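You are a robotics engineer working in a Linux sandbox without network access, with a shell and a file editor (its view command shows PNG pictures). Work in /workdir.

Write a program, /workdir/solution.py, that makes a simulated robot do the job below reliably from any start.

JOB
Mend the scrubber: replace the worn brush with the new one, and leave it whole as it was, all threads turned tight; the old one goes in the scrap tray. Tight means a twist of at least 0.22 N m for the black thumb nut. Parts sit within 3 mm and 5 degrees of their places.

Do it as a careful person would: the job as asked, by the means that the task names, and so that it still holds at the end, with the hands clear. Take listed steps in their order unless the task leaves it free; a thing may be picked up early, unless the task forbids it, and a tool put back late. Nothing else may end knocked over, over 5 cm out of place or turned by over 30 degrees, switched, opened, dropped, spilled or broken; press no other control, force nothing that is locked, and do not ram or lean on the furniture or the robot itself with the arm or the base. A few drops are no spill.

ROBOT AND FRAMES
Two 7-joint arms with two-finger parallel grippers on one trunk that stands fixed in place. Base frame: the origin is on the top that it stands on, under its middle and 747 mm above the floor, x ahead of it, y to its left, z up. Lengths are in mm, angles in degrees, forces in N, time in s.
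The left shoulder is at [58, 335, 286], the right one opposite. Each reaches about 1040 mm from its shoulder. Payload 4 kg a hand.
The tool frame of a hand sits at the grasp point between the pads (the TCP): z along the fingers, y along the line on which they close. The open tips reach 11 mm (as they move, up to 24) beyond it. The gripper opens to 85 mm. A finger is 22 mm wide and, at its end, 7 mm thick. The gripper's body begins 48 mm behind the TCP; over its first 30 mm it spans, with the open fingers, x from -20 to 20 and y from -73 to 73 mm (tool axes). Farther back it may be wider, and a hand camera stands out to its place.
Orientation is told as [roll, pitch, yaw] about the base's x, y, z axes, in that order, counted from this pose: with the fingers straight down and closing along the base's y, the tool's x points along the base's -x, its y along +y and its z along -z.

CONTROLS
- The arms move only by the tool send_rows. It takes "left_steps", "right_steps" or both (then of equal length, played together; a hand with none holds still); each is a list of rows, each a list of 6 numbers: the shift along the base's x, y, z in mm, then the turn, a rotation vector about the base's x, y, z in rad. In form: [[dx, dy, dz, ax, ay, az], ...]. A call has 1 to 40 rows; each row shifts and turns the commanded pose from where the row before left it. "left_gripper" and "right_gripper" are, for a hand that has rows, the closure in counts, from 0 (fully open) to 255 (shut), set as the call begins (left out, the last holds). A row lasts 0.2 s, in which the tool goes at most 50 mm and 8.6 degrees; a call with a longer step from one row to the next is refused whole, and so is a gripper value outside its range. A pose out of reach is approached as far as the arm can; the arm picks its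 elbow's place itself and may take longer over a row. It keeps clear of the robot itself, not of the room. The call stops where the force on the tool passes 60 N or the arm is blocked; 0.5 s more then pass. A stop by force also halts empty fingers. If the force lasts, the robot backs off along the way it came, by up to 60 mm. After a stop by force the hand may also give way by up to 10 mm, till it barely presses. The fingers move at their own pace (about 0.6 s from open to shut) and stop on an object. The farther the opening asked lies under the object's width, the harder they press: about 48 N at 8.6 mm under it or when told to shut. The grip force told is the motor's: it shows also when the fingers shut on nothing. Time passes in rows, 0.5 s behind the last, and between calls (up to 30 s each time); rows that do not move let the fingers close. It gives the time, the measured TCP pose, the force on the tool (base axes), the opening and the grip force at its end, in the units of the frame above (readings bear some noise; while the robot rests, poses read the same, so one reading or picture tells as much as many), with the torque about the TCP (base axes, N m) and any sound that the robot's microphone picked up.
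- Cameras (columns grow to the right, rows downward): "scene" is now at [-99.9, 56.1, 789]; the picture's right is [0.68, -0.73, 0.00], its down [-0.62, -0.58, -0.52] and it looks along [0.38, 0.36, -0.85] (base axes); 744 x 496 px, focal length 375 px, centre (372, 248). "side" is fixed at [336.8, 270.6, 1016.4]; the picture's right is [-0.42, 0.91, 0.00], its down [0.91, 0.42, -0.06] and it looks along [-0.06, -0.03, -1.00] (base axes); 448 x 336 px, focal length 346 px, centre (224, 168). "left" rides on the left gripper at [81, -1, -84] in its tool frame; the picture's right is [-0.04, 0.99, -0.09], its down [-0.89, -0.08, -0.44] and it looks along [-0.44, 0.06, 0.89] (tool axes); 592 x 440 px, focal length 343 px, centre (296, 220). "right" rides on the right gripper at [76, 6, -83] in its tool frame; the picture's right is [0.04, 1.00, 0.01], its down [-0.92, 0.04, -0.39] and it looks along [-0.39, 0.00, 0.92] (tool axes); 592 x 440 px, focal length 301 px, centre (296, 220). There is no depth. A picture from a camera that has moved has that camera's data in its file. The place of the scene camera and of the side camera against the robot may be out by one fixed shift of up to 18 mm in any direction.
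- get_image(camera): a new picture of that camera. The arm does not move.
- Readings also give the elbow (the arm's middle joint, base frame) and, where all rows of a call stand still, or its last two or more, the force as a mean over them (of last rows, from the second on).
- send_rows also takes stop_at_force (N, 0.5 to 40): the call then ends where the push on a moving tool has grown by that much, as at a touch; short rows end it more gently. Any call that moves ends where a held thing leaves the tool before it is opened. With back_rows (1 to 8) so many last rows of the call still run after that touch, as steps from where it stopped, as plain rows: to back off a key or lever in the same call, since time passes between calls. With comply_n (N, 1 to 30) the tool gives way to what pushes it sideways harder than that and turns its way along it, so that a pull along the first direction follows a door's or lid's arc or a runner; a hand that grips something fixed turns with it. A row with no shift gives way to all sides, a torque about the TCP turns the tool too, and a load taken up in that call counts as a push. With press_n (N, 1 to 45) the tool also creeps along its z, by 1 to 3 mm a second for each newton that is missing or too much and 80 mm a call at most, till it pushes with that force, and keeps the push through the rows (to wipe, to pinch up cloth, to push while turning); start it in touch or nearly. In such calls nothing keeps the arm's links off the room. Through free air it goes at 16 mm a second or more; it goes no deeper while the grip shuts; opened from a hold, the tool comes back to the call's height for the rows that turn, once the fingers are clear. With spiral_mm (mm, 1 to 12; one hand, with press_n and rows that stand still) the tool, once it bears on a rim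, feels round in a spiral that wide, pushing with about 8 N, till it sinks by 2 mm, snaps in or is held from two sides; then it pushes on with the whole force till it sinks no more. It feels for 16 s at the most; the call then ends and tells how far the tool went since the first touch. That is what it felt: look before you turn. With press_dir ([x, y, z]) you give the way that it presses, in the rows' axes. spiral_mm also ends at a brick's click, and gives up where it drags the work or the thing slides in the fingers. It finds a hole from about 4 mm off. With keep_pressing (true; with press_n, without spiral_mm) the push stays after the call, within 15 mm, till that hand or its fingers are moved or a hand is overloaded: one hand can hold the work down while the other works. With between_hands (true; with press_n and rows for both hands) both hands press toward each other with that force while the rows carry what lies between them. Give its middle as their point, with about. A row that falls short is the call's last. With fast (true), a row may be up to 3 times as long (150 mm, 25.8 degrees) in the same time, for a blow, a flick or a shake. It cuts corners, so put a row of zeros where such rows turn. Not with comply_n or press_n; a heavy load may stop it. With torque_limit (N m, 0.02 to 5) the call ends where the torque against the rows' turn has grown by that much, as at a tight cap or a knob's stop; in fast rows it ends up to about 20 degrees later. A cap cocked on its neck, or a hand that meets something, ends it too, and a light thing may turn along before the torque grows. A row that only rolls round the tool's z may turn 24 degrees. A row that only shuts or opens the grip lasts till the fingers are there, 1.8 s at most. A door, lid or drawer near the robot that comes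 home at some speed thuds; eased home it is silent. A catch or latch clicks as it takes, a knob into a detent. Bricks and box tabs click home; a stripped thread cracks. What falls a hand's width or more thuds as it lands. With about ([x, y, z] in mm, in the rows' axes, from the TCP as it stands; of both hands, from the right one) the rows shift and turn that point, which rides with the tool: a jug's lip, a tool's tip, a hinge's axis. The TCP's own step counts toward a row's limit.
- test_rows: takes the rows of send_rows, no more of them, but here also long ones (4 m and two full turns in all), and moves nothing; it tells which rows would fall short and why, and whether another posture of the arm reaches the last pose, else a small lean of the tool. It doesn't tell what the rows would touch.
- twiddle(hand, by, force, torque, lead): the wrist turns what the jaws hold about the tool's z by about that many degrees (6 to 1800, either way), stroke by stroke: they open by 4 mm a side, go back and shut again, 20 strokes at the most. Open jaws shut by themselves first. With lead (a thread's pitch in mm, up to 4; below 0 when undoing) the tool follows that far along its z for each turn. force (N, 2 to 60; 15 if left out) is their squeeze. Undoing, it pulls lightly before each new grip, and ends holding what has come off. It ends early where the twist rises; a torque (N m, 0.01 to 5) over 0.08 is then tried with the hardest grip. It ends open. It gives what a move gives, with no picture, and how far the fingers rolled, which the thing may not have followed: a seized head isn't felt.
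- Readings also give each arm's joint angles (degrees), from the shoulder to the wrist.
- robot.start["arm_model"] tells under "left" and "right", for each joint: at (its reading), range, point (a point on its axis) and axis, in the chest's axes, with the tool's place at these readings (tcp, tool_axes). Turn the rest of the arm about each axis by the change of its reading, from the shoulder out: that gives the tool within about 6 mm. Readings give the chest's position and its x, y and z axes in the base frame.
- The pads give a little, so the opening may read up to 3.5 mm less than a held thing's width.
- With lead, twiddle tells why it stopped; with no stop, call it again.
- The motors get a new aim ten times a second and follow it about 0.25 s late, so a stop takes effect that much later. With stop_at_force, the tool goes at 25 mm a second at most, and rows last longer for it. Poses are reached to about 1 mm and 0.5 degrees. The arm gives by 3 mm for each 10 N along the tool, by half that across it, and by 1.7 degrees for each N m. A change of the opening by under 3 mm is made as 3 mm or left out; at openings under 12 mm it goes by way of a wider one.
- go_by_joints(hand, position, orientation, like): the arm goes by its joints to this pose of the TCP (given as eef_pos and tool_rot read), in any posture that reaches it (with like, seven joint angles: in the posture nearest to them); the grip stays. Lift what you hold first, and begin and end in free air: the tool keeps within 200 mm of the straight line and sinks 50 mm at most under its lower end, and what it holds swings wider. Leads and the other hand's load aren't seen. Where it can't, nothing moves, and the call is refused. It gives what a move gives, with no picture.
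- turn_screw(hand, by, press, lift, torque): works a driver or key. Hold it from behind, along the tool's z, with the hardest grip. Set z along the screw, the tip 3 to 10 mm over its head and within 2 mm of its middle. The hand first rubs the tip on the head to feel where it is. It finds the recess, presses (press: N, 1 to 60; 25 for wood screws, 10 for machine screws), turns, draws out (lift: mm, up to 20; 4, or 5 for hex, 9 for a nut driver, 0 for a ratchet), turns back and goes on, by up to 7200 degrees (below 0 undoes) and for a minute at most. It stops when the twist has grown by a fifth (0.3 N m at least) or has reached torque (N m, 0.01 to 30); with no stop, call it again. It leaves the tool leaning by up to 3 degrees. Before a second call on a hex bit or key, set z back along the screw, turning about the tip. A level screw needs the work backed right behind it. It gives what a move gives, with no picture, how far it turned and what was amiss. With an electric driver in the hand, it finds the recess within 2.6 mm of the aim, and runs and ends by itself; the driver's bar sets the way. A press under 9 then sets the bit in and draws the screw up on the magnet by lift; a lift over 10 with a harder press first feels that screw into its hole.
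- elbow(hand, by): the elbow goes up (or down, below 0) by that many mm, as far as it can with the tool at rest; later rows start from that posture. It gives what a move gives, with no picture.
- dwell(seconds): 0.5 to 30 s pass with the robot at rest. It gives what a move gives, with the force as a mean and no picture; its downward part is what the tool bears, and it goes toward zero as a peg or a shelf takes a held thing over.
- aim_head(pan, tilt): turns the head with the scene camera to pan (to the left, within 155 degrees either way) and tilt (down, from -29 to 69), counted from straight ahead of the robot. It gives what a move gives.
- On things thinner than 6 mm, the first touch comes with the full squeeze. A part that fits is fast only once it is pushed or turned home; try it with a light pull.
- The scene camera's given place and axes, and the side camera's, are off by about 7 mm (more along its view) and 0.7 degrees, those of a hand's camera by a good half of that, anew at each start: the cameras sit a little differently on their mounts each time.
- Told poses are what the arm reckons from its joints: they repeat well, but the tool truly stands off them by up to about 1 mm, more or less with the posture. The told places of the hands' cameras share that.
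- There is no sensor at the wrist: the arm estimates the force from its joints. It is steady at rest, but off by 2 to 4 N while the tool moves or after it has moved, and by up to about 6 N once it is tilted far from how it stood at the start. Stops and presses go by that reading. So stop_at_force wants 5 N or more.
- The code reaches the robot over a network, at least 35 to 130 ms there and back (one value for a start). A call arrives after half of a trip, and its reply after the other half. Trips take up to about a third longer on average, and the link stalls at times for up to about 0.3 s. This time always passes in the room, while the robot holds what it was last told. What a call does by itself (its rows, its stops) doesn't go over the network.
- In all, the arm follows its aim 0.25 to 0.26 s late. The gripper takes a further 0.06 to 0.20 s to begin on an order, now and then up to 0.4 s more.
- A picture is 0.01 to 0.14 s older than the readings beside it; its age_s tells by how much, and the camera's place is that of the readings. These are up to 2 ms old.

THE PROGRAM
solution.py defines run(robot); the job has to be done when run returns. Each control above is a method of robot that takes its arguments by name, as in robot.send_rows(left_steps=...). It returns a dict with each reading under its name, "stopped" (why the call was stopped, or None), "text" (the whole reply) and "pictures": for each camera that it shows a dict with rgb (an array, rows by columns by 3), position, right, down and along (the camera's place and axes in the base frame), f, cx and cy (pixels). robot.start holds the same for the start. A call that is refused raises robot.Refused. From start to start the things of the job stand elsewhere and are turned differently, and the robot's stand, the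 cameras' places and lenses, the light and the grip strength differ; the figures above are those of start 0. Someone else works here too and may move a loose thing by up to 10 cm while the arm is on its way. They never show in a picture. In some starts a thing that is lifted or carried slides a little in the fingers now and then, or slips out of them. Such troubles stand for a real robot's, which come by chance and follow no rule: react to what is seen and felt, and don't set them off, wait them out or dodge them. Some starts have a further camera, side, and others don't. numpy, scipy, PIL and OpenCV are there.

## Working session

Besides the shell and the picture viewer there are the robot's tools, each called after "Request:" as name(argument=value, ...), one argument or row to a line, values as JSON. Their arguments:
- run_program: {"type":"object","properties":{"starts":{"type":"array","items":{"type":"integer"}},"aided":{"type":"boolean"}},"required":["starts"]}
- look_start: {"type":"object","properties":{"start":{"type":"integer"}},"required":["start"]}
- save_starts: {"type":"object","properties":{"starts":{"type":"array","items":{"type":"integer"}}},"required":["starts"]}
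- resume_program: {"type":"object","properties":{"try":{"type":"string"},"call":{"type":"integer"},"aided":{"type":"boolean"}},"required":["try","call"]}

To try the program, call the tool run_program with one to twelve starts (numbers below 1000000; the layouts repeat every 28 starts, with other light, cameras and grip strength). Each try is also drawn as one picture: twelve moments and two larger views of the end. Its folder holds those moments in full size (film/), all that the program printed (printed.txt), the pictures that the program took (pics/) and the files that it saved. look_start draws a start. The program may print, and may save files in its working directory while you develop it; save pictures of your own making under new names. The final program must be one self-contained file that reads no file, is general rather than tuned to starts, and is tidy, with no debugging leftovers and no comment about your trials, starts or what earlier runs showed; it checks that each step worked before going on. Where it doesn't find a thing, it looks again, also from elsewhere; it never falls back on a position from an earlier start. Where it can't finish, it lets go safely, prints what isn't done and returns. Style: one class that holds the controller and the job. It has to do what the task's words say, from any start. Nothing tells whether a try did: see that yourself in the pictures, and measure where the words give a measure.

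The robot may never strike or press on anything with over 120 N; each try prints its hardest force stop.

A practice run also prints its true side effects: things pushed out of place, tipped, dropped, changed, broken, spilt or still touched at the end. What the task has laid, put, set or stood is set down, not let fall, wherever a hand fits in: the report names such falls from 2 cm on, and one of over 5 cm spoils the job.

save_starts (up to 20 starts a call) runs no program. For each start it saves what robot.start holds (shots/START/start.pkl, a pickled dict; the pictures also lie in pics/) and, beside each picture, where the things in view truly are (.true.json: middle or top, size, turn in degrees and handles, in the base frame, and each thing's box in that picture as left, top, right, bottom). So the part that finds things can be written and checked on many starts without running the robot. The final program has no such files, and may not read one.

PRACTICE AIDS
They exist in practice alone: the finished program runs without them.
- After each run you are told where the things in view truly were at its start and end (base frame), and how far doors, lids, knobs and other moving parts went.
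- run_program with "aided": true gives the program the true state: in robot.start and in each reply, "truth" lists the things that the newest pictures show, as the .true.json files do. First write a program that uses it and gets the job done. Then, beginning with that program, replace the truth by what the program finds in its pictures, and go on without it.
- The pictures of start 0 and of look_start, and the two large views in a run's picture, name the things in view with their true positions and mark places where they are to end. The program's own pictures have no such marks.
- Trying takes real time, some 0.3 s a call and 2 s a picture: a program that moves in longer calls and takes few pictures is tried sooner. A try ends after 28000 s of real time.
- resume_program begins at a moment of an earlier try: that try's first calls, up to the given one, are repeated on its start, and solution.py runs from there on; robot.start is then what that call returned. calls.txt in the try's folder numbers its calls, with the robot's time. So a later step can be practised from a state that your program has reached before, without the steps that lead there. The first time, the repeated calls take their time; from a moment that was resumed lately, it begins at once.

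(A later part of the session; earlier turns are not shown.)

```bash
cd /workdir && sed -n 860,1300p core.py
```

```text
        if part.mounted:
            self.draw_off(part)
        else:
            if not rolled:
                self.see_held(3)
            self.move(self.within_reach(shifted(self.aim, 20 * UP)))

    def held_pose(self):
        return self.tool @ inv(self.held.grasp)

    def check_grip(self):
        part = self.held
        if part and (self.opening < part.width - 8 or "left the" in (self.readings["stopped"] or "")):
            part.pose, self.held = at_height(self.held_pose(), self.bench + part.height), None
            raise RuntimeError(f"the {part.name} slipped out of the fingers")

    def see_held(self, tolerance):
        """Correct the grasp by where the held part's holes show."""
        part, shot, pose = self.held, self.photo(), self.held_pose()
        seen = [(hole, self.hole_near(shot, pose @ frame(hole), 12)) for hole in part.holes]
        model = np.array([hole for hole, found in seen if found])
        found = np.array([apply(inv(pose), found.at) for _, found in seen if found])
        if len(found):
            nearest = norm(apply(pose, found) - shot.eye[:3, 3], axis=1).argmin()
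            misses = norm(found - model, axis=1)
            if misses[nearest] < tolerance and misses.max() < tolerance + 2:
                turn = bearing(found[-1] - found[0])
                part.grasp = inv(frame(found[nearest], turn) @ frame(-model[nearest])) @ part.grasp
                return
        raise RuntimeError(f"the {part.name} does not sit in the fingers as it should")

    def draw_off(self, part):
        """Lift the held part straight off the studs."""
        rise = self.seat(STUD_TOP)[2, 3] + part.height + 8 - self.held_pose()[2, 3]
        if self.feel(rise * UP, pace=4, force=12):
            raise RuntimeError(f"the {part.name} sticks on the studs")
        part.mounted = False

    def release(self):
        part = self.held
        part.pose, self.held = self.held_pose(), None
        part.pose = frame(part.pose[:3, 3], bearing(part.pose[:3, 0]))
        self.grip(self.loose_opening(part))
        self.move(self.within_reach(self.aim @ frame(-35 * UP)))

    def set_down(self, places, *next_grasps):
        """Set the held part down at one of the places, and see that it stands there."""
        part = self.held
        place = self.best_place(part, places, part.grasp, *next_grasps)
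        if place is None:
            raise RuntimeError(f"there is no room to set the {part.name} down")
        self.travel(shifted(place @ part.grasp, 16 * UP))
        if not self.feel(-30 * UP):
            raise RuntimeError(f"nothing bears the {part.name}")
        self.release()
        self.move(self.within_reach(self.aim @ frame(-35 * UP)), opening=OPEN)
        part.pose = at_height(part.pose, place[2, 3])
        if not self.see_part(part, 15):
            self.find_part(part, place[:3, 3])

    def offer(self, seat):
        """Line the held part up over its seat, and lower it till it bears. Gives the height it still lacks."""
        part = self.held
        above = at_height(seat, self.seat(STUD_TOP)[2, 3] + part.height + 6)
        self.move(above @ part.grasp)
        self.see_held(1.2)
        self.settle(above @ part.grasp)
        self.feel(-(self.lack(seat) + 7) * UP, pace=1.5)
        if self.lack(seat) > 1.5:
            self.feel(-(self.lack(seat) + 7) * UP, pace=1, force=12)
        return self.lack(seat)

    def lack(self, seat):
        return self.held_pose()[2, 3] - seat[2, 3]

    def grope(self, seat):
        """Feel round with a part that bears on the studs' tips, till it sinks."""
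        self.send([self.aim] * 3, press_n=8, spiral_mm=3, press_dir=[0, 0, -1])
        self.aim = self.tool
        self.feel(-(self.lack(seat) + 9) * UP, force=10)

    def slip_on(self, seat):
        """Lower the held brush or bar over the studs till it lies at its seat."""
        part = self.held
        self.travel(at_height(seat, self.seat(STUD_TOP)[2, 3] + part.height + 32) @ part.grasp)
        if self.offer(seat) > self.seat(STUD_TOP)[2, 3] + part.height - seat[2, 3] - 4:
            self.grope(seat)
        if abs(self.lack(seat)) > 3:
            raise RuntimeError(f"the {part.name} did not go onto the studs")
        part.mounted = True

    # ---------------------------------------------------------------- threads

    def plan_strokes(self, stud):
        """The lean of the tool and the range of headings in which a nut is best turned."""
        nut, place = self.nuts[stud], self.seat(NUT_TOP, stud)[:3, 3]
        headings = bearing(place - self.shoulder) + np.arange(-130, 131, 10)
        options = []
        for pitch in (0, 8, -8, 16, -16, 24, -24):
            grasp = self.grasp(nut, 0, pitch)
            costs = [self.effort(nut, frame(place, yaw) @ grasp) + self.strain(frame(place + 15 * UP, yaw) @ grasp)
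                     for yaw in headings]
            for first, last in combinations(range(len(headings)), 2):
                if 6 <= last - first <= 20:
                    cost = max(costs[first:last + 1]) + abs(pitch) / 8 + 60 / (last - first)
                    options.append(Record(cost=cost, grasp=grasp, pitch=pitch,
                                          ends=(headings[first], headings[last])))
        best = min(options, key=lambda option: option.cost)
        if not np.isfinite(best.cost):
            raise RuntimeError("a thumb nut is out of reach")
        return best

    def straddle(self, stud):
        """Put the open fingers round a nut on its stud, midway in their stroke."""
        nut = self.nuts[stud]
        for _ in range(3):
            strokes = self.plan_strokes(stud)
            heading = np.mean(strokes.ends)
            self.travel(self.within_reach(frame(nut.pose[:3, 3] + 50 * UP, heading) @ strokes.grasp), 60)
            if self.see_part(nut, 8):
                goal = frame(nut.pose[:3, 3], heading) @ strokes.grasp
                self.move(shifted(goal, 18 * UP), opening=self.loose_opening(nut))
                if self.feel((goal - self.aim)[:3, 3], pace=3):
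                    raise RuntimeError("the fingers met something at a thumb nut")
                return strokes
            self.track_scrubber()
        raise RuntimeError("a thumb nut is not on its stud")

    def sweep(self, nut, strokes, start, end, rise=0.0, press=0.0, **options):
        """Turn the hand about a nut's axis, aiming lower by press."""
        count = int(np.ceil(abs(end - start) / (8 if strokes.pitch else 12))) + 1
        self.send([frame(nut.pose[:3, 3] + (share * rise - press) * UP, start + share * (end - start)) @ strokes.grasp
                   for share in np.linspace(0, 1, count)], **options)

    def heading_in(self, strokes):
        middle = np.mean(strokes.ends)
        return middle + wrap(bearing(self.tool[:3, 0]) - middle)

    def stroke(self, nut, strokes, start, end, press=0.0):
        """Turn a nut in a light grip, and learn its true axis from how the hand is led. Tells whether it resisted."""
        self.close_on(nut, nut.width - LIGHT_GRIP)
        before = self.tool @ inv(strokes.grasp)
        self.sweep(nut, strokes, start, end, LEAD * (end - start) / 360, press, torque_limit=TIGHT + 0.04)
        after, turned = self.tool @ inv(strokes.grasp), self.heading_in(strokes) - start
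        if abs(turned) > 80:
            turn = frame(yaw=turned)[:2, :2]
            axis = np.linalg.solve(np.eye(2) - turn, after[:2, 3] - turn @ before[:2, 3])
            nut.pose = shifted(nut.pose, np.append((axis - nut.pose[:2, 3]).clip(-3, 3) * 0.7, 0))
        nut.pose = shifted(nut.pose, LEAD * turned / 360 * UP)
        return bool(self.readings["stopped"])

    def close_on(self, nut, opening):
        self.grip(opening)
        if abs(self.opening - nut.width) > 5 or self.reading("finger_force") < 5:
            raise RuntimeError("the fingers did not close on the thumb nut")

    def let_off(self, nut):
        """Open the fingers. Gives the twist that they bore, which is by how much the reading falls."""
        before = self.twist
        self.grip(self.loose_opening(nut))
        return before - self.twist

    def turn_back(self, nut, strokes, heading):
        """Turn the open fingers round a nut to a heading."""
        if self.opening < nut.width + 5:
            self.let_off(nut)
        self.sweep(nut, strokes, self.heading_in(strokes), heading)
        self.trim_aim()

    def unscrew(self, stud):
        """Turn a nut loose, stroke by stroke, till a light pull lifts it off its stud."""
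        nut, strokes = self.nuts[stud], self.straddle(stud)
        start, end = strokes.ends
        free_height = self.seat(STUD_TOP - STUD_TIP)[2, 3] + nut.height
        self.turn_back(nut, strokes, start)
        self.close_on(nut, SHUT)
        self.sweep(nut, strokes, start, start + 25)
        for _ in range(int(12 * 360 / (end - start))):
            self.turn_back(nut, strokes, start)
            self.stroke(nut, strokes, start, end)
            nut.pose = at_height(nut.pose, min(nut.pose[2, 3], free_height))
            if nut.pose[2, 3] > free_height - 3 and self.comes_off(nut):
                self.held, nut.grasp = nut, strokes.grasp
                return self.draw_off(nut)
        raise RuntimeError("a thumb nut does not come off")

    def comes_off(self, nut):
        """Pull lightly at a nut, and tell whether it follows."""
        self.close_on(nut, SHUT)
        start = at_height(self.aim, self.tool[2, 3])
        for pull in (2.5, 5.0):
            self.send([shifted(start, pull * UP)] * 3)
            if self.tool[2, 3] < start[2, 3] + pull - 1.7:
                self.send([start])
                return False
        return True

    def start_thread(self, stud, strokes):
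        """Set the held nut on its stud, give it a first turn, and pull to see that the thread has caught."""
        nut, (end, start) = self.held, strokes.ends
        seat = frame(self.seat(STUD_TOP - STUD_TIP, stud)[:3, 3] + nut.height * UP, start)
        self.travel(frame(seat[:3, 3] + 35 * UP, (start + end) / 2) @ nut.grasp)
        for allowed in (2.0, 0.0, 0.0):
            lack = self.offer(seat)
            if abs(lack) > 7:
                break
            if lack > allowed:
                self.grope(seat)
            nut.pose, strokes.grasp = frame(self.held_pose()[:3, 3], start), nut.grasp
            self.stroke(nut, strokes, start, end, press=1.5)
            if not self.comes_off(nut):
                nut.mounted, self.held = True, None
                return
        raise RuntimeError("a thumb nut did not catch its thread")

    def tighten(self, stud, strokes):
        """Run a nut down, and wherever it seems to have reached the bar, try to pull it tight."""
        nut, (end, start) = self.nuts[stud], strokes.ends
        home, resisted = self.seat(NUT_TOP, stud)[2, 3], False
        for _ in range(int(14 * 360 / (start - end))):
            if (resisted or nut.pose[2, 3] < home + 0.8) and self.pull_tight(nut, strokes) > TIGHT - 0.04:
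                return self.move(self.within_reach(shifted(self.aim, 35 * UP)))
            self.turn_back(nut, strokes, start)
            resisted = self.stroke(nut, strokes, start, end, press=0.5)
            resisted |= abs(self.let_off(nut)) > 0.12
            nut.pose = at_height(nut.pose, max(nut.pose[2, 3], home))
        raise RuntimeError("a thumb nut does not get tight")

    def pull_tight(self, nut, strokes):
        """Ease a nut on in small steps and the hardest grip. Gives the highest twist that it bore twice."""
        start = np.mean(strokes.ends) + 10
        self.turn_back(nut, strokes, start)
        unloaded, twists = self.twist, np.array([self.twist])
        self.close_on(nut, SHUT)
        for step in range(1, 13):
            self.send([frame(nut.pose[:3, 3], start - 1.5 * step) @ strokes.grasp] * 2)
            twists = np.append(twists, self.twist)
            second, highest = np.sort(abs(twists - unloaded))[-2:]
            if second > TIGHT or step > 4 and highest < TIGHT / 2:
                break
        self.let_off(nut)
        return np.sort(abs(twists - (unloaded + self.twist) / 2))[-2]

    # ---------------------------------------------------------------- the job

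    def survey_bench(self):
        self.relief = None
        if not any(self.see_tray(shot) for shot in self.map_bench()[2:]):
            self.find_tray()

    def find_new_brush(self):
        """Spot the new brush from high up, enter its board in the map as flat, and then look closely."""
        guess = apply(self.base, [0, 290, BOARD_TOP + self.new.height])
        for point in self.search_points(guess, 150):
            for a, b in self.sightings(self.new, self.look_at(point, 370), point, 280):
                if abs(norm(a.at - b.at) / STUD_SPAN / self.scale - 1) < 0.05:
                    middle = (a.at + b.at) / 2
                    board = norm((self.relief.points - middle)[..., :2], axis=2) < 185
                    self.relief.heights[board] = np.minimum(self.relief.heights[board], BOARD_TOP)
                    return self.find_part(self.new, middle)
        raise RuntimeError("the new brush was not found")

    def grasp_toward(self, part, places):
        """The easiest grasp of a part in which it can also be set down at one of the places."""
        return next((grasp for grasp in self.grasps(part)
                     if self.best_place(part, places(part), grasp.pose) is not None), None)

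    def remove_nut(self, stud):
        nut = self.nuts[stud]
        if nut.mounted:
            self.unscrew(stud)
        else:
            self.pick(nut, lambda: self.grasp_toward(nut, self.parking_places))
        axis = nut.pose[:3, 3]
        self.set_down(self.parking_places(nut))
        self.track_scrubber()
        felt = apply(inv(self.base), axis) * [1, 1, 0]
        if norm(felt - self.studs[stud]) < 2.5:
            self.studs[stud] = felt

    def remove_bar(self):
        self.track_scrubber()
        self.pick(self.bar, lambda: self.grasp_toward(self.bar, self.parking_places))
        self.set_down(self.parking_places(self.bar))

    def scrap_worn_brush(self):
        self.track_scrubber()
        self.pick(self.worn, lambda: self.grasp_toward(self.worn, self.tray_places))
        any(self.see_tray(self.look_at(self.tray.pose[:3, 3], 350, aside)) for aside in (0.55, -0.55))
        self.set_down(self.tray_places(self.worn))
        self.find_tray()
        if not self.in_tray(self.worn, self.worn.pose, 0):
            raise RuntimeError("the worn brush is not in the tray")

    def grasp_for_seat(self, part, seats):
        """The grasp in which taking a part and putting it in one of the seats is easiest."""
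        options = [(grasp.cost + self.effort(part, seat @ grasp.pose), grasp)
                   for grasp in self.grasps(part) for seat in seats]
        cost, grasp = min(options, key=lambda option: option[0], default=(np.inf, None))
        return grasp if np.isfinite(cost) else None

    def bring_near(self, part, seat):
        """Fetch a part that lies awkwardly to a place from which it can be put in its seat."""
        fitting = self.grasps(Record(**{**vars(part), "pose": seat, "mounted": True}))[:1]
        if not fitting:
            raise RuntimeError(f"the seat of the {part.name} is out of reach")
        self.pick(part, lambda: next((
            grasp for grasp in self.grasps(part, range(-40, 41, 4) if part.is_brush else (0,))[:12]
            if self.best_place(part, self.parking_places(part), grasp.level, fitting[0].pose) is not None), None))
        self.set_down(self.parking_places(part), fitting[0].pose)

    def fit(self, part, top):
        """Put the new brush or the bar on the two studs."""
        def seats():
            return [self.seat(top) @ frame(yaw=yaw) for yaw in ((0,) if part.is_brush else (0, 180))]

        if self.grasp_for_seat(part, seats()) is None:
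            self.bring_near(part, self.seat(top))
        self.track_scrubber()
        self.pick(part, lambda: self.grasp_for_seat(part, seats()))
        self.slip_on(min(seats(), key=lambda seat: self.effort(part, seat @ part.grasp)))
        self.release()

    def fit_nut(self, stud):
        nut = self.nuts[stud]
        if nut.mounted:
            self.remove_nut(stud)
        self.track_scrubber()
        strokes = self.plan_strokes(stud)
        self.pick(nut, lambda: next((grasp for grasp in self.grasps(nut) if grasp.pitch == strokes.pitch), None))
        nut.grasp = frame(yaw=-bearing(nut.grasp[:3, 0])) @ nut.grasp
        self.start_thread(stud, strokes)
        self.tighten(stud, strokes)
        self.find_part(nut, nut.pose[:3, 3])
        if abs(nut.pose[2, 3] - self.seat(NUT_TOP, stud)[2, 3]) > 3.5:
            raise RuntimeError("a thumb nut jams above the bar")

    def check_nut(self, stud):
        self.tighten(stud, self.straddle(stud))

    def let_go(self):
        """After a mishap: set down what is held, and bring the hand clear."""
        self.aim = self.tool
        if self.held and not self.held.mounted:
            self.set_down(self.parking_places(self.held))
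        else:
            self.held = None
            self.grip(min(self.opening + 14, OPEN))
            self.move(self.within_reach(shifted(self.aim, 50 * UP)))

    def attempt(self, step, *arguments):
        """Do one step, starting it afresh after a mishap. Tells whether it got done."""
        for _ in range(5):
            try:
                step(*arguments)
                return True
            except (RuntimeError, self.robot.Refused) as mishap:
                print(f"Mishap: {mishap}.")
            for _ in range(2):
                try:
                    self.let_go()
                    break
                except (RuntimeError, self.robot.Refused) as mishap:
                    print(f"Mishap while letting go: {mishap}.")
        return False

    def mend(self):
        steps = [("find and measure the scrubber", self.measure_scrubber),
                 ("find the tray and room on the bench", self.survey_bench),
                 ("find the new brush", self.find_new_brush),
                 ("take off the first nut", self.remove_nut, 0),
                 ("take off the second nut", self.remove_nut, 1),
                 ("take off the clamp bar", self.remove_bar),
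                 ("put the worn brush in the tray", self.scrap_worn_brush),
                 ("fit the new brush", lambda: self.fit(self.new, BRUSH_TOP)),
                 ("fit the clamp bar", lambda: self.fit(self.bar, BAR_TOP)),
                 ("fit and tighten the first nut", self.fit_nut, 0),
                 ("fit and tighten the second nut", self.fit_nut, 1),
                 ("check that the third nut is tight", self.check_nut, 2),
                 ("check that the fourth nut is tight", self.check_nut, 3)]
        self.use("right")
        while steps and self.attempt(*steps[0][1:]):
            print(f"Done: {steps.pop(0)[0]}.")
        print("Not done: " + "; ".join(step[0] for step in steps) + "." if steps else "The scrubber is mended.")


def run(robot):
    ScrubberMender(robot).mend()
```

```bash
cd /workdir; cat tools/dev.py; cat tools/lg.sh; cat tmp/ed.py; ls; ls runs 2>/dev/null | tail -30
```

```text
# ======== development wrapper (not part of the final program)
import pickle as _pk, sys as _sys, time as _time, traceback as _tb, zlib as _zl
np.set_printoptions(precision=2, suppress=True, linewidth=200)
def _fmt(v):
    if isinstance(v, np.ndarray) and v.shape == (4, 4):
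        return '<%.1f %.1f %.1f y%.1f t%.1f>' % (*v[:3, 3], bearing(v[:3, 0]), np.degrees(np.arccos(min(1, abs(v[2, 2])))))
    if isinstance(v, Record):
        if hasattr(v, 'name'): return v.name + (_fmt(v.pose) if v.pose is not None else '')
        if hasattr(v, 'rgb'): return 'shot'
        return '{' + ' '.join('%s=%s' % (k, _fmt(x)) for k, x in vars(v).items() if k not in ('level', 'corners')) + '}'
    if isinstance(v, np.ndarray) and v.size > 4: return '..'
    if isinstance(v, (list, tuple)): return '[' + ','.join(_fmt(x) for x in v[:4]) + ']'
    if isinstance(v, float): return '%.2f' % v
    if callable(v) or hasattr(v, '__next__'): return '.'
    return str(v).replace('\n', '')[:160]
class _Spy:
    def __init__(s, robot, log):
        s.r, s.log, s.n = robot, log, 0
        s.start, s.Refused = robot.start, robot.Refused
        s.f = open('replies.pkl', 'wb') if not hasattr(robot, 'offline') else None
        s.dump('start', {}, robot.start)
    def dump(s, name, kw, r):
        if s.f:
            if isinstance(r, dict):
                r = dict(r); r['pictures'] = {c: {**p, 'rgb': None} for c, p in (r.get('pictures') or {}).items()}
            _pk.dump((name, kw, r), s.f); s.f.flush()
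    def __getattr__(s, name):
        def call(**kw):
            try: r = getattr(s.r, name)(**kw)
            except s.Refused as e:
                s.dump(name, kw, str(e)); s.log.write('      REFUSED %s %s\n' % (name, e)); raise
            s.n += 1; s.dump(name, kw, r)
            h = s.m.hand
            if name == 'dwell' and 'sound' not in r['text']: s.log.write('      #%d dwell %s %s\n' % (s.n, r[h + '_eef_pos'], r[h + '_tool_rot']))
            elif h + '_eef_pos' in r:
                extra = [l[:170] for l in r['text'].split('\n') if not l.startswith(('left_', 'right_', 'time_s', 'chest', 'head')) and 'joints allow' not in l and 'so far' not in l]
                extra = [l.split(': the force on the tool changed')[0] for l in extra]
                o = {k: (len(v) if k.endswith('steps') else v) for k, v in kw.items()}
                s.log.write('      #%d t%.0f %s %s %s F%s T%s w%s ff%s q%s %s\n' % (s.n, r['time_s'], list(o.values()) if name == 'send_rows' else name, r[h + '_eef_pos'], r[h + '_tool_rot'], r[h + '_contact_force'], r[h + '_ft_torque'][2], r[h + '_gripper_width'], round(r[h + '_finger_force']), [round(q) for q in r[h + '_joint angles']], extra or ''))
            else: s.log.write('      #%d %s\n' % (s.n, name))
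            return r
        return call
_TRACE = '''find_scrubber match_scrubber calibrate goldness track_scrubber see_tray find_part see_part pick see_held set_down slip_on offer grope start_thread plan_strokes
 unscrew comes_off tighten pull_tight bring_near best_place let_go measure_scrubber release stand_up'''.split()
def run(robot):
    log = open('log.txt', 'w', buffering=1)
    spy = _Spy(robot, log); m = spy.m = ScrubberMender(spy); robot_ref.append(m)
    def wrapm(name):
        f = getattr(m, name)
        def g(*a, **k):
            before = _fmt(list(a)); gb = m.held.grasp.copy() if m.held and name == 'see_held' else None
            t = _time.process_time(); r = f(*a, **k); x = ''
            if name in ('track_scrubber', 'measure_scrubber'): x = 'base' + _fmt(m.base) + ' s%.4f' % m.scale
            if name == 'unscrew': x = _fmt(m.nuts[a[0]]) + ' seat' + _fmt(m.seat(0, a[0]))
            if name == 'calibrate': r0 = r; r = None
            if name == 'calibrate': x = 'mount' + _fmt(m.mount_error)
            if name == 'see_tray' and r: x = _fmt(m.tray.pose) + str(2 * m.tray.corners[-1])
            if name == 'see_held': x = 'moved' + _fmt(gb @ inv(m.held.grasp))
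            if name in ('find_part', 'see_part', 'pick'): x = _fmt(a[0]) + (' grasp' + _fmt(a[0].grasp) if name == 'pick' else '')
            log.write('  @%d %s%s -> %s %s\n' % (spy.n, name, before, '' if r is None else _fmt(r), x))
            return r0 if name == 'calibrate' else r
        setattr(m, name, g)
    attempt = m.attempt
    def snap(step, *a):
        with open('state%03d.pkl' % spy.n, 'wb') as f:
            st = {k: v for k, v in vars(m).items() if k not in ('robot', 'readings') and not callable(v)}
            if m.relief: st['relief'] = Record(**{**vars(m.relief), 'points': m.relief.points.astype(np.float32), 'heights': m.relief.heights.astype(np.float32)})
            f.write(_zl.compress(_pk.dumps(st)))
        return attempt(step, *a)
    m.attempt = snap
    for n in _TRACE:
        if hasattr(m, n): wrapm(n)
    class Tee:
        def write(s, t):
            log.write(('@%d ' % spy.n if t.strip() else '') + t)
            if t.strip() and not t.startswith('Done'): out.write(t + '\n')
        def flush(s): pass
    out = _sys.stdout; _sys.stdout = Tee()
    try: m.mend()
    except Exception: log.write(_tb.format_exc()); out.write(_tb.format_exc()[-600:])
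    finally: _sys.stdout = out
robot_ref = []
# usage: lg.sh RUN from to [all]  -> traced lines (and calls) between two call numbers
awk -v a=$2 -v b=$3 -v all=$4 '{ if (match($0,/[@#][0-9]+/)) n=substr($0,RSTART+1,RLENGTH-1)+0; if (n>=a && n<=b && $0 !~ /dwell|get_image|match_scrubber|set_down|release\[/ && (all!="" || $0 !~ /^      #/)) print }' /workdir/runs/$1*/log.txt | sed -e 's/^ *//' -e 's/, /,/g' -e 's/ t0.0>/>/g' -e 's/; the commanded pose is now the measured one//' -e 's/thumb //g' -e 's/..hardest press.*so far: [0-9]*.//' -e 's/stopped in row/row/' -e 's/ (right hand)//' -e 's/ (left hand)//' -e 's/the torque grew by the amount asked/TQ/' | cut -c1-${W:-170}
def edit(pairs, path='/workdir/core.py'):
    s = open(path).read()
    for a, b in pairs:
        assert s.count(a) == 1, (s.count(a), a)
        s = s.replace(a, b)
    open(path, 'w').write(s)
core.py
pics
runs
shots
solution.py
start0
tmp
tools
010_start33
010_start36
011_start42
011_start56
011_start61
012_start56
013_start56
014_start1
014_start31
014_start33
014_start36
014_start56
015_start32
015_start35
015_start48
015_start56
015_start70
015_start89
016_start30
016_start37
016_start38
016_start39
016_start40
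016_start41
016_start44
016_start52
016_start54
016_start55
016_start59
016_start70
```

```bash
cd /workdir && cat tools/replay.py tools/calls.py tools/exp.py; cat tools/build.sh
```

```text
"""Offline access to a run's pictures, with the readings before each."""
import re, json, glob, sys, numpy as np, cv2, pickle, zlib
sys.path.insert(0, '/workdir')
from core import *
np.set_printoptions(precision=2, suppress=True, linewidth=180)
def pic(f):
    j = json.load(open(f[:-4] + '.json')); j['rgb'] = cv2.imread(f)[..., ::-1].copy(); j['file'] = f; return j
class Run:
    def __init__(s, run):
        s.d = d = sorted(glob.glob('/workdir/runs/%s' % run) or glob.glob('/workdir/runs/%s*' % run))[0]
        files = sorted([f for f in glob.glob(d + '/pics/*.png') if not f.split('/')[-1].startswith('000')], key=lambda f: int(f.split('/')[-1].split('_')[0]))
        s.P, last, k = {}, dict(w=85.), 0
        for l in open(d + '/log.txt'):
            m = re.match(r'\s+#(\d+) get_image', l)
            if m:
                if k < len(files): s.P[int(m[1])] = (files[k], last)
                k += 1; continue
            m = re.search(r'#\d+ t\d+ .*?(\[[-\d., ]+\]) (\[[-\d., ]+\]) F.* w([\d.]+)', l)
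            if m: last = dict(pos=eval(m[1]), rot=eval(m[2]), w=float(m[3]))
            m = re.search(r'#\d+ dwell (\[[-\d., ]+\]) (\[[-\d., ]+\])', l)
            if m: last = dict(pos=eval(m[1]), rot=eval(m[2]), w=last['w'])
        s.hand = 'left' if 'left' in files[-1].split('/')[-1] else 'right'
    def mender(s, n):
        f = [f for f in sorted(glob.glob(s.d + '/state*.pkl')) if int(re.search(r'state(\d+)', f)[1]) <= n][-1]
        m = ScrubberMender(Record(start={}, Refused=KeyError)); vars(m).update(pickle.loads(zlib.decompress(open(f, 'rb').read())))
        m.hand = s.hand
        return m
    def at(s, m, n):
        f, r = s.P[n]; h = s.hand
        m.readings = {h + '_eef_pos': r['pos'], h + '_tool_rot': r['rot'], h + '_gripper_width': r['w'], 'stopped': None, 'text': ''}
        m.robot.dwell = lambda seconds: m.readings
        m.robot.get_image = lambda camera: {'pictures': {h: pic(f)}}
        return m
    def show(s, ns, cols=3, w=420, out='/workdir/tmp/m1.png'):
        ims = [cv2.putText(cv2.resize(cv2.imread(s.P[n][0]), (w, w * 440 // 592), interpolation=cv2.INTER_AREA), str(n), (5, 20), 0, .6, (0, 255, 255), 2) for n in ns]
        ims += [ims[0] * 0] * (-len(ims) % cols)
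        cv2.imwrite(out, np.vstack([np.hstack(ims[i:i + cols]) for i in range(0, len(ims), cols)]))
if __name__ == '__main__':
    r = Run(sys.argv[1]); ns = []
    for a in sys.argv[4:]:
        lo, hi = (a.split('-') * 2)[:2]; ns += [n for n in r.P if int(lo) <= n <= int(hi)]
    r.show(ns, int(sys.argv[2]), int(sys.argv[3]))
import re,glob
def calls(run):
    out={}; tr=[]
    for l in open(glob.glob('/workdir/runs/%s/log.txt'%run)[0]):
        m=re.match(r'\s+#(\d+) t(\d+) (.*?) (\[[-\d., ]+\]) (\[[-\d., ]+\]) F(\[.*?\]) T([-\d.]+) w([\d.]+) ff(-?\d+) q(\[.*?\])(.*)',l)
        if m: out[int(m[1])]=dict(t=int(m[2]),a=m[3],p=eval(m[4]),r=eval(m[5]),F=eval(m[6]),T=float(m[7]),w=float(m[8]),ff=int(m[9]),q=eval(m[10]),x=m[11].strip())
        m=re.match(r'\s*@(\d+) (.*)',l)
        if m: tr.append((int(m[1]),m[2]))
    return out,tr
"""usage: exp.py RUN CALL expfile -> solution.py = core + saved state + experiment(m)"""
import sys,base64; sys.path.insert(0,'/workdir/tools')
from replay import *
m=Run(sys.argv[1]).mender(int(sys.argv[2]))
st={k:v for k,v in vars(m).items() if k not in('robot','readings')}
b=base64.b85encode(zlib.compress(pickle.dumps(st))).decode()
dev=open('/workdir/tools/dev.py').read().replace('try: m.mend()','try:\n        import base64; vars(m).update(_pk.loads(_zl.decompress(base64.b85decode(_STATE)))); experiment(m)')
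open('/workdir/solution.py','w').write(open('/workdir/core.py').read()+dev+'\n_STATE=%r\n'%b+open(sys.argv[3]).read())
cd /workdir; cat core.py tools/dev.py > solution.py; python3 -c "import solution"
```

```bash
cd /workdir && for s in 54 52 41 44 40 70 59; do echo "== $s"; grep -n "Mishap\|Not done" runs/016_start$s/log.txt | cut -d: -f2- | cut -c1-130 | grep -v "torque grew" | head -14; done
```

```text
== 54
@301 Mishap: the new brush did not go onto the studs.
@361 Mishap: the clamp bar slipped out of the fingers.
@662 Mishap: the fingers did not close on the thumb nut.
@786 Mishap while letting go: the arm did not get there (stopped in row 5 (left hand): the force on the tool passed its limit at 6
@789 Mishap while letting go: the arm did not get there (stopped in row 4 (left hand): the force on the tool passed its limit at 7
@807 Mishap: the scrubber was not found again.
@811 Mishap while letting go: the arm did not get there (stopped in row 4 (left hand): the force on the tool passed its limit at 9
@814 Mishap while letting go: the arm did not get there (stopped in row 4 (left hand): the force on the tool passed its limit at 7
@832 Mishap: the scrubber was not found again.
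@836 Mishap while letting go: the arm did not get there (stopped in row 4 (left hand): the force on the tool passed its limit at 7
@839 Mishap while letting go: the arm did not get there (stopped in row 4 (left hand): the force on the tool passed its limit at 7
@839 Not done: fit and tighten the first nut; fit and tighten the second nut; check that the third nut is tight; check that the fo
== 52
@252 Mishap: the clamp bar slipped out of the fingers.
@270 Mishap: the fingers met something at the clamp bar.
@289 Mishap: the fingers met something at the clamp bar.
@307 Mishap: the fingers met something at the clamp bar.
@327 Mishap: the fingers met something at the clamp bar.
@329 Not done: take off the clamp bar; put the worn brush in the tray; fit the new brush; fit the clamp bar; fit and tighten the f
== 41
@489 Mishap while letting go: the thumb nut slipped out of the fingers.
@571 Mishap: the thumb nut was not found.
@641 Mishap: the thumb nut was not found.
@711 Mishap: the thumb nut was not found.
@713 Not done: fit and tighten the first nut; fit and tighten the second nut; check that the third nut is tight; check that the fo
== 44
@340 Mishap: the new brush did not go onto the studs.
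@366 Mishap: the new brush slipped out of the fingers.
@679 Not done: fit and tighten the first nut; fit and tighten the second nut; check that the third nut is tight; check that the fo
== 40
@334 Mishap: the new brush slipped out of the fingers.
@376 Mishap: the new brush does not sit in the fingers as it should.
@1124 Mishap: the thumb nut does not sit in the fingers as it should.
@1245 Mishap: the thumb nut does not sit in the fingers as it should.
@1484 Not done: fit and tighten the second nut; check that the third nut is tight; check that the fourth nut is tight.
== 70
@673 Mishap: the fingers did not close on the thumb nut.
@987 Not done: fit and tighten the second nut; check that the third nut is tight; check that the fourth nut is tight.
== 59
@409 Mishap: the fingers met something at the clamp bar.
```

```bash
cd /workdir && W=200 sh tools/lg.sh 016_start54 283 312 1; echo; W=200 sh tools/lg.sh 016_start44 325 345 1
```

```text
#283 t551 go_by_joints [543.1,604.0,121.5] [0.1,-0.2,61.0] F[-1.8,-0.9,1.2] T0.02 w85.1 ff0 q[-31,43,-3,78,2,59,147] 
@285 see_part[new brush<532.8 610.2 53.9 y-119.1>,8] -> True new brush<532.5 609.9 53.9 y-119.1>
#286 t553 [44,3] [543.3,604.2,84.7] [-0.3,0.1,61.0] F[-0.5,0.4,0.6] T0.07 w70.3 ff0 q[-31,46,-2,80,1,54,148] 
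#287 t556 [6.0,11] [543.4,604.5,52.7] [-0.3,0.1,61.0] F[-0.3,-0.9,0.8] T0.14 w70.3 ff0 q[-31,49,-2,82,2,50,148] 
#288 t558 [255,1] [543.2,604.3,52.6] [-0.3,0.1,60.7] F[0.1,-1.3,3.3] T-0.03 w48.3 ff65 q[-31,48,-2,82,2,50,148] 
@290 see_held[3] ->  moved<-0.1 0.2 0.0 y0.3>
#291 t560 [2] [543.3,603.8,72.5] [-0.3,0.2,60.7] F[-0.3,1.0,-0.6] T0.03 w48.3 ff64 q[-31,47,-3,81,2,52,148] 
@291 pick[new brush<532.8 610.2 53.9 y-119.1>,.] ->  new brush<532.5 609.9 53.9 y-119.1> grasp<-0.1 11.9 -1.3 y-0.3>
#292 t562 [5] [542.7,604.1,160.9] [-0.3,0.1,60.7] F[-1.8,1.4,-1.2] T-0.02 w48.3 ff64 q[-32,40,-4,75,2,64,148] 
#293 t566 go_by_joints [480.2,453.6,161.1] [0.3,-0.1,112.2] F[-3.0,-0.5,-1.2] T0.03 w48.3 ff64 q[-18,27,-2,101,1,53,83] 
#294 t570 go_by_joints [406.5,280.5,160.8] [0.0,0.1,171.1] F[0.0,0.3,-1.5] T0.17 w48.3 ff64 q[9,17,2,117,-1,46,2] 
#295 t572 go_by_joints [397.1,257.6,161.1] [-0.1,0.1,179.4] F[-0.9,-0.1,0.0] T0.0 w48.3 ff64 q[12,16,1,118,0,46,-11] 
#296 t573 [3] [396.5,256.9,134.3] [-0.1,0.0,179.3] F[-1.5,0.9,-1.8] T0.04 w48.3 ff64 q[13,19,0,120,0,40,-11] 
@298 see_held[1.20] ->  moved<-0.1 0.1 0.0 y-0.0>
#299 t577 [6.0,40] [397.5,256.5,118.9] [-0.2,0.0,179.3] F[-1.7,-0.4,-1.9] T0.08 w48.3 ff64 q[13,21,0,121,0,38,-11] ['row 13']
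#300 t579 [6.0,40] [397.1,256.4,119.0] [-0.2,0.1,179.3] F[-1.9,-0.7,-1.6] T0.01 w48.3 ff65 q[13,21,0,121,0,38,-12] ['row 3']
#301 t580 [12,40] [397.2,256.5,118.8] [-0.2,0.0,179.3] F[-2.3,0.0,-0.8] T0.11 w48.3 ff64 q[13,21,0,121,0,38,-11] ['row 5']
@301 offer[<397.0 245.3 56.5 y-0.4>] -> 63.58 
@301 Mishap: the new brush did not go onto the studs.
@301 best_place[new brush<532.5 609.9 53.9 y-119.1>,.,<-0.0 11.9 -1.3 y-0.3>] -> <203.7 -18.3 46.2 y-20.0> 
#302 t582 [3] [396.8,256.9,160.8] [0.1,-0.2,179.3] F[-1.8,1.0,-1.9] T0.1 w48.3 ff64 q[12,17,0,118,0,46,-11] 
#303 t584 go_by_joints [308.5,133.1,160.3] [-0.1,-0.2,170.2] F[-1.8,-1.4,-1.8] T-0.02 w48.3 ff64 q[38,14,0,122,0,45,-28] 
#304 t586 go_by_joints [221.0,10.4,160.3] [0.1,-0.3,160.9] F[-1.0,1.3,-1.5] T0.04 w48.3 ff65 q[63,18,0,116,0,47,-43] 
#305 t586 go_by_joints [207.4,-6.9,160.8] [-0.2,0.1,159.6] F[-1.9,0.1,-1.7] T0.03 w48.3 ff65 q[66,19,0,114,0,47,-46] 
#306 t588 [5] [207.3,-7.0,60.3] [0.3,-0.1,159.7] F[-0.7,0.3,-2.3] T0.15 w48.3 ff64 q[65,31,-1,120,0,28,-46] 
#307 t591 [6.0,16] [208.1,-7.8,45.5] [0.4,0.1,159.7] F[0.2,-0.7,-2.3] T0.12 w48.3 ff64 q[66,33,-1,121,0,25,-46] ['row 11']
#308 t592 [6.0,8] [208.0,-7.1,45.3] [0.4,0.1,159.7] F[0.2,-0.9,-1.9] T0.01 w48.3 ff64 q[66,33,-1,121,0,25,-46] ['row 3']
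#309 t593 [44,1] [208.0,-7.2,45.4] [0.4,0.1,159.7] F[0.4,-0.8,0.5] T0.06 w70.3 ff0 q[66,33,-1,121,0,25,-46] 
#310 t594 [2] [207.9,-6.9,80.7] [0.3,0.1,159.7] F[-2.1,1.7,0.2] T0.08 w70.3 ff0 q[65,28,-1,120,0,32,-46] 
#311 t595 [0,3] [207.8,-7.1,115.5] [0.3,0.1,159.7] F[-0.5,0.7,1.6] T-0.06 w85.1 ff0 q[65,24,-1,117,0,38,-46] 

@326 see_held[3] ->  moved<0.2 0.3 -0.0 y0.0>
#327 t611 [2] [573.6,560.4,71.0] [-0.3,0.2,60.4] F[1.0,-1.5,-3.4] T-0.25 w49.6 ff57 q[-26,48,-3,79,2,53,142] 
@327 pick[new brush<563.1 565.9 53.3 y-119.3>,.] ->  new brush<563.3 565.8 53.8 y-119.4> grasp<-0.3 12.1 -2.0 y0.0>
#328 t613 [5] [574.3,560.6,162.2] [-0.3,0.2,60.4] F[2.4,-0.7,-4.5] T0.01 w49.6 ff57 q[-26,41,-2,73,1,65,143] 
#329 t616 go_by_joints [491.1,436.3,161.0] [-0.1,0.1,91.5] F[2.0,-1.4,-3.2] T-0.05 w49.6 ff57 q[-15,27,-2,100,1,53,102] 
#330 t620 go_by_joints [374.8,261.7,161.9] [-0.1,-0.1,135.8] F[2.8,0.5,-4.5] T0.04 w49.6 ff57 q[13,14,1,121,0,45,32] 
#331 t621 go_by_joints [367.3,251.7,161.8] [-0.1,-0.2,138.5] F[2.2,-1.6,-4.4] T-0.02 w49.6 ff57 q[15,13,1,122,0,45,28] 
#332 t622 [3] [368.1,250.8,135.2] [0.0,0.3,138.5] F[3.2,-0.7,-3.6] T-0.01 w49.6 ff58 q[15,16,1,125,-1,39,28] 
@334 see_held[1.20] ->  moved<-0.2 -0.1 0.0 y0.0>
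#335 t624 [2] [368.3,250.8,135.4] [0.0,0.3,138.5] F[3.2,-0.7,-3.6] T-0.01 w49.6 ff58 q[15,16,1,125,-1,39,28] 
#336 t625 [2] [368.3,250.8,135.4] [0.0,0.3,138.5] F[3.3,-0.8,-3.6] T-0.01 w49.6 ff57 q[15,16,1,125,-1,39,28] 
#337 t626 [2] [367.6,251.0,135.9] [-0.1,-0.2,139.0] F[2.7,0.0,-2.9] T-0.22 w49.6 ff58 q[16,16,1,124,0,39,27] 
#338 t629 [6.0,40] [367.6,251.0,119.0] [-0.2,-0.2,139.0] F[2.2,0.5,-0.9] T0.14 w49.6 ff57 q[15,19,1,126,0,36,27] ['row 14']
#339 t631 [6.0,40] [367.7,251.1,118.8] [0.0,-0.3,139.0] F[1.9,0.8,0.3] T0.03 w49.6 ff57 q[15,19,1,126,0,36,27] ['row 4']
#340 t633 [12,40] [367.9,250.9,118.4] [0.1,-0.8,139.0] F[1.3,1.0,0.2] T0.11 w49.6 ff58 q[15,19,1,125,0,36,27] ['row 7']
@340 offer[<359.9 241.9 56.2 y-41.4>] -> 64.15 
@340 Mishap: the new brush did not go onto the studs.
@340 best_place[new brush<563.3 565.8 53.8 y-119.4>,.,<-0.1 12.2 -2.0 y0.0>] -> <343.3 465.1 45.7 y20.0> 
#341 t634 [3] [366.8,251.0,162.0] [0.3,-0.1,139.0] F[3.3,-1.1,-4.1] T-0.03 w49.6 ff58 q[15,13,1,122,0,45,28] 
#342 t636 go_by_joints [350.1,386.6,161.5] [-0.3,0.1,175.7] F[2.1,-1.3,-2.6] T-0.13 w49.6 ff57 q[-10,11,1,126,0,43,15] 
#343 t638 go_by_joints [338.5,476.5,160.7] [-0.1,-0.1,-159.9] F[2.6,-1.4,-1.3] T0.11 w49.6 ff57 q[-28,13,0,123,0,44,8] 
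#344 t639 [6] [338.7,476.8,60.5] [0.0,0.0,-159.9] F[2.7,0.3,-2.4] T-0.11 w49.6 ff57 q[-28,27,0,130,-1,23,9] 
#345 t642 [6.0,16] [339.8,476.5,47.7] [0.0,0.1,-160.0] F[1.8,0.0,-0.8] T0.15 w49.6 ff57 q[-28,29,0,130,-1,20,9] ['row 9']
```

```bash
cd /workdir && for r in runs/015_* runs/016_*; do echo -n "$(basename $r) $(grep -m1 'measure_scrubber' $r/log.txt | grep -o 's[01]\.[0-9]*') : "; grep "offer\[" $r/log.txt | sed 's/.*-> //' | tr -d '\n'; echo; done
```

```text
015_start32 s1.0777 : 0.55 0.60 -1.56 -1.24 
015_start35 s0.9920 : 0.60 0.52 2.69 -1.90 2.60 2.40 
015_start48 s1.0332 : 0.73 0.53 -0.69 -1.19 
015_start56 s0.9465 : 0.06 -0.22 -1.56 -1.35 
015_start70 s0.9530 : -0.25 -0.24 -1.11 -1.32 
015_start89 s1.0618 : 0.81 0.05 -0.57 -0.17 
016_start30 s1.0609 : -0.04 0.34 -1.20 -1.40 
016_start37 s0.9777 : 0.14 0.10 0.44 0.54 
016_start38 s1.0105 : -0.29 0.16 -1.61 -1.91 -1.51 
016_start39 s1.0752 : -0.43 -0.13 -1.14 -1.64 -1.34 
016_start40 s1.0345 : 0.35 -0.08 -1.40 -1.40 -1.50 -1.40 -2.40 -1.60 -1.80 -1.40 
016_start41 s1.0600 : 0.47 0.12 -0.82 -1.12 
016_start44 s0.9551 : 64.15 0.28 0.40 -0.09 0.01 
016_start52 s1.0191 : 
016_start54 s0.9316 : 63.58 0.27 -0.01 -1.15 -0.85 -1.05 
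016_start55 s0.9302 : 0.23 -0.02 1.67 -2.73 -2.13 -1.53 -1.53 -1.53 -1.73 
016_start59 s1.0814 : 1.10 1.09 1.32 1.32 1.22 1.22 1.12 1.22 
016_start70 s0.9533 : -0.12 0.26 -1.53 2.87 -2.68 -1.24 
```

```bash
cd /workdir && python3 tools/replay.py 016_start54 2 592 298 298 && W=200 sh tools/lg.sh 016_start54 312 366 1 | grep -v go_by
```

```text
@313 see_part[new brush<204.0 -18.3 46.2 y-20.0>,15] -> True new brush<203.7 -18.9 46.3 y-20.3>
@313 let_go[] ->  
#314 t598 [2] [207.5,-6.8,118.8] [0.3,0.1,159.7] F[-0.7,0.3,0.7] T-0.09 w85.1 ff0 q[65,24,-1,117,0,39,-46] 
@319 track_scrubber[] ->  base<397.6 335.1 -7.8 y-0.5> s0.9316
#323 t611 [0,2] [206.9,-7.1,115.0] [0.0,0.1,159.4] F[-1.2,-0.1,1.2] T0.21 w85.1 ff0 q[66,24,0,117,0,39,-46] 
@325 see_part[new brush<203.7 -18.9 46.3 y-20.3>,8] -> True new brush<203.7 -19.1 46.3 y-20.3>
#326 t613 [44,3] [207.2,-7.8,76.6] [0.0,0.1,159.4] F[0.2,-0.6,0.8] T0.13 w70.3 ff0 q[66,29,0,120,0,32,-46] 
#327 t614 [2] [207.2,-8.0,77.0] [0.0,0.1,159.4] F[0.2,-0.7,0.9] T0.12 w70.3 ff0 q[66,29,0,120,0,32,-46] 
#328 t615 [2] [207.9,-8.2,76.8] [0.2,-0.2,159.7] F[-0.5,0.8,1.1] T0.16 w70.3 ff0 q[66,29,-1,119,0,32,-46] 
#329 t618 [6.0,11] [207.7,-7.8,44.6] [0.2,-0.2,159.8] F[-1.6,-0.4,1.2] T0.11 w70.3 ff0 q[66,33,-1,121,0,26,-46] 
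#330 t620 [255,1] [207.7,-7.6,44.7] [0.1,-0.1,159.7] F[-1.3,-0.8,0.8] T0.01 w48.3 ff64 q[66,33,0,121,0,26,-46] 
@332 see_held[3] ->  moved<0.2 -0.5 0.0 y0.1>
#333 t622 [2] [207.7,-7.8,64.5] [0.1,-0.2,159.8] F[-1.2,0.5,-2.2] T-0.03 w48.3 ff65 q[66,31,-1,120,0,30,-46] 
@333 pick[new brush<203.7 -18.9 46.3 y-20.3>,.] ->  new brush<203.7 -19.1 46.3 y-20.3> grasp<-0.4 12.6 -1.6 y-0.1>
#334 t623 [5] [208.1,-7.3,160.6] [0.1,-0.2,159.7] F[0.2,0.2,-0.3] T-0.05 w48.3 ff64 q[65,19,-1,114,0,47,-46] 
#338 t629 [3] [396.4,258.2,134.7] [0.0,0.1,179.7] F[-1.1,1.2,-1.1] T0.18 w48.3 ff64 q[13,19,2,120,-1,40,-11] 
@340 see_held[1.20] ->  moved<-0.5 0.2 0.0 y-0.1>
#341 t639 [6.0,40] [396.1,258.1,74.6] [0.0,0.1,179.7] F[-0.2,-0.8,-0.1] T0.21 w48.3 ff65 q[13,27,2,124,-1,29,-10] 
#342 t643 [6.0,18] [396.5,258.2,55.1] [0.0,0.1,179.7] F[-2.0,1.0,-0.5] T0.12 w48.3 ff64 q[13,30,1,125,-2,25,-10] ['row 16']
#343 t644 [6.0,5] [396.7,258.1,55.2] [0.0,0.1,179.7] F[-2.1,0.5,-1.0] T0.12 w48.3 ff65 q[13,30,1,125,-2,25,-10] ['row 3']
@343 offer[<396.8 245.7 56.5 y-0.5>] -> 0.27 
@343 slip_on[<396.8 245.7 56.5 y-0.5>] ->  
#344 t645 [44,1] [396.8,258.1,55.2] [0.0,0.1,179.7] F[-2.0,0.2,1.5] T0.18 w70.3 ff0 q[13,30,1,125,-2,25,-10] 
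#345 t646 [2] [396.2,258.1,90.0] [0.0,0.1,179.8] F[-0.9,-0.1,1.8] T-0.01 w70.3 ff0 q[13,25,2,123,-1,32,-10] 
@345 Done: fit the new brush.
#346 t647 [2] [396.4,258.4,123.9] [0.0,0.2,179.7] F[-1.5,0.1,0.9] T0.02 w70.3 ff0 q[13,20,2,121,-1,38,-10] 
#348 t654 [0,2] [388.2,377.0,149.7] [-0.3,15.0,-89.5] F[-0.4,-1.7,-0.1] T0.09 w85.1 ff0 q[8,18,3,122,20,44,-111] 
@350 track_scrubber[] ->  base<397.5 334.9 -7.8 y-0.5> s0.9316
#353 t666 [0,2] [405.7,520.0,89.3] [0.1,0.4,160.1] F[-1.8,-0.3,2.0] T0.17 w85.1 ff0 q[-30,30,-1,114,0,36,49] 
@355 see_part[clamp bar<405.2 520.4 1.5 y-20.0>,8] -> True clamp bar<404.9 520.4 1.6 y-20.0>
#356 t668 [140,3] [404.7,519.9,36.3] [-0.1,-0.1,160.1] F[-1.1,0.8,1.0] T0.24 w38.8 ff0 q[-29,36,0,116,1,27,48] 
#357 t670 [6.0,6] [404.8,519.9,19.2] [-0.1,0.0,160.1] F[-2.5,-0.8,0.4] T0.12 w38.8 ff0 q[-29,39,0,117,1,24,48] 
#358 t671 [255,1] [404.9,520.2,19.3] [-0.1,-0.1,160.1] F[-2.2,-0.9,0.7] T0.16 w23.9 ff65 q[-29,39,0,117,1,25,48] 
@360 see_held[3] ->  moved<0.2 -0.1 0.0 y-0.1>
#361 t674 [2] [405.3,520.5,39.8] [-0.1,0.0,160.1] F[-1.6,0.7,1.3] T-0.04 w0.0 ff52 q[-29,36,0,116,1,28,48] ['row 2: the held thing left the tool']
@361 Mishap: the clamp bar slipped out of the fingers.
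#362 t675 [213,1] [405.2,520.4,39.7] [-0.1,-0.1,160.1] F[-1.8,0.7,1.4] T-0.04 w14.1 ff0 q[-29,36,0,116,1,28,48] 
#363 t676 [3] [405.4,520.3,89.8] [-0.1,0.0,160.1] F[-0.8,-0.2,1.2] T0.04 w14.1 ff0 q[-30,30,-1,114,1,36,48] 
@363 let_go[] ->  
#364 t677 [3] [405.3,520.1,132.5] [-0.1,0.0,160.1] F[0.1,0.3,0.8] T0.02 w14.1 ff0 q[-30,25,-1,111,1,44,48] 
```

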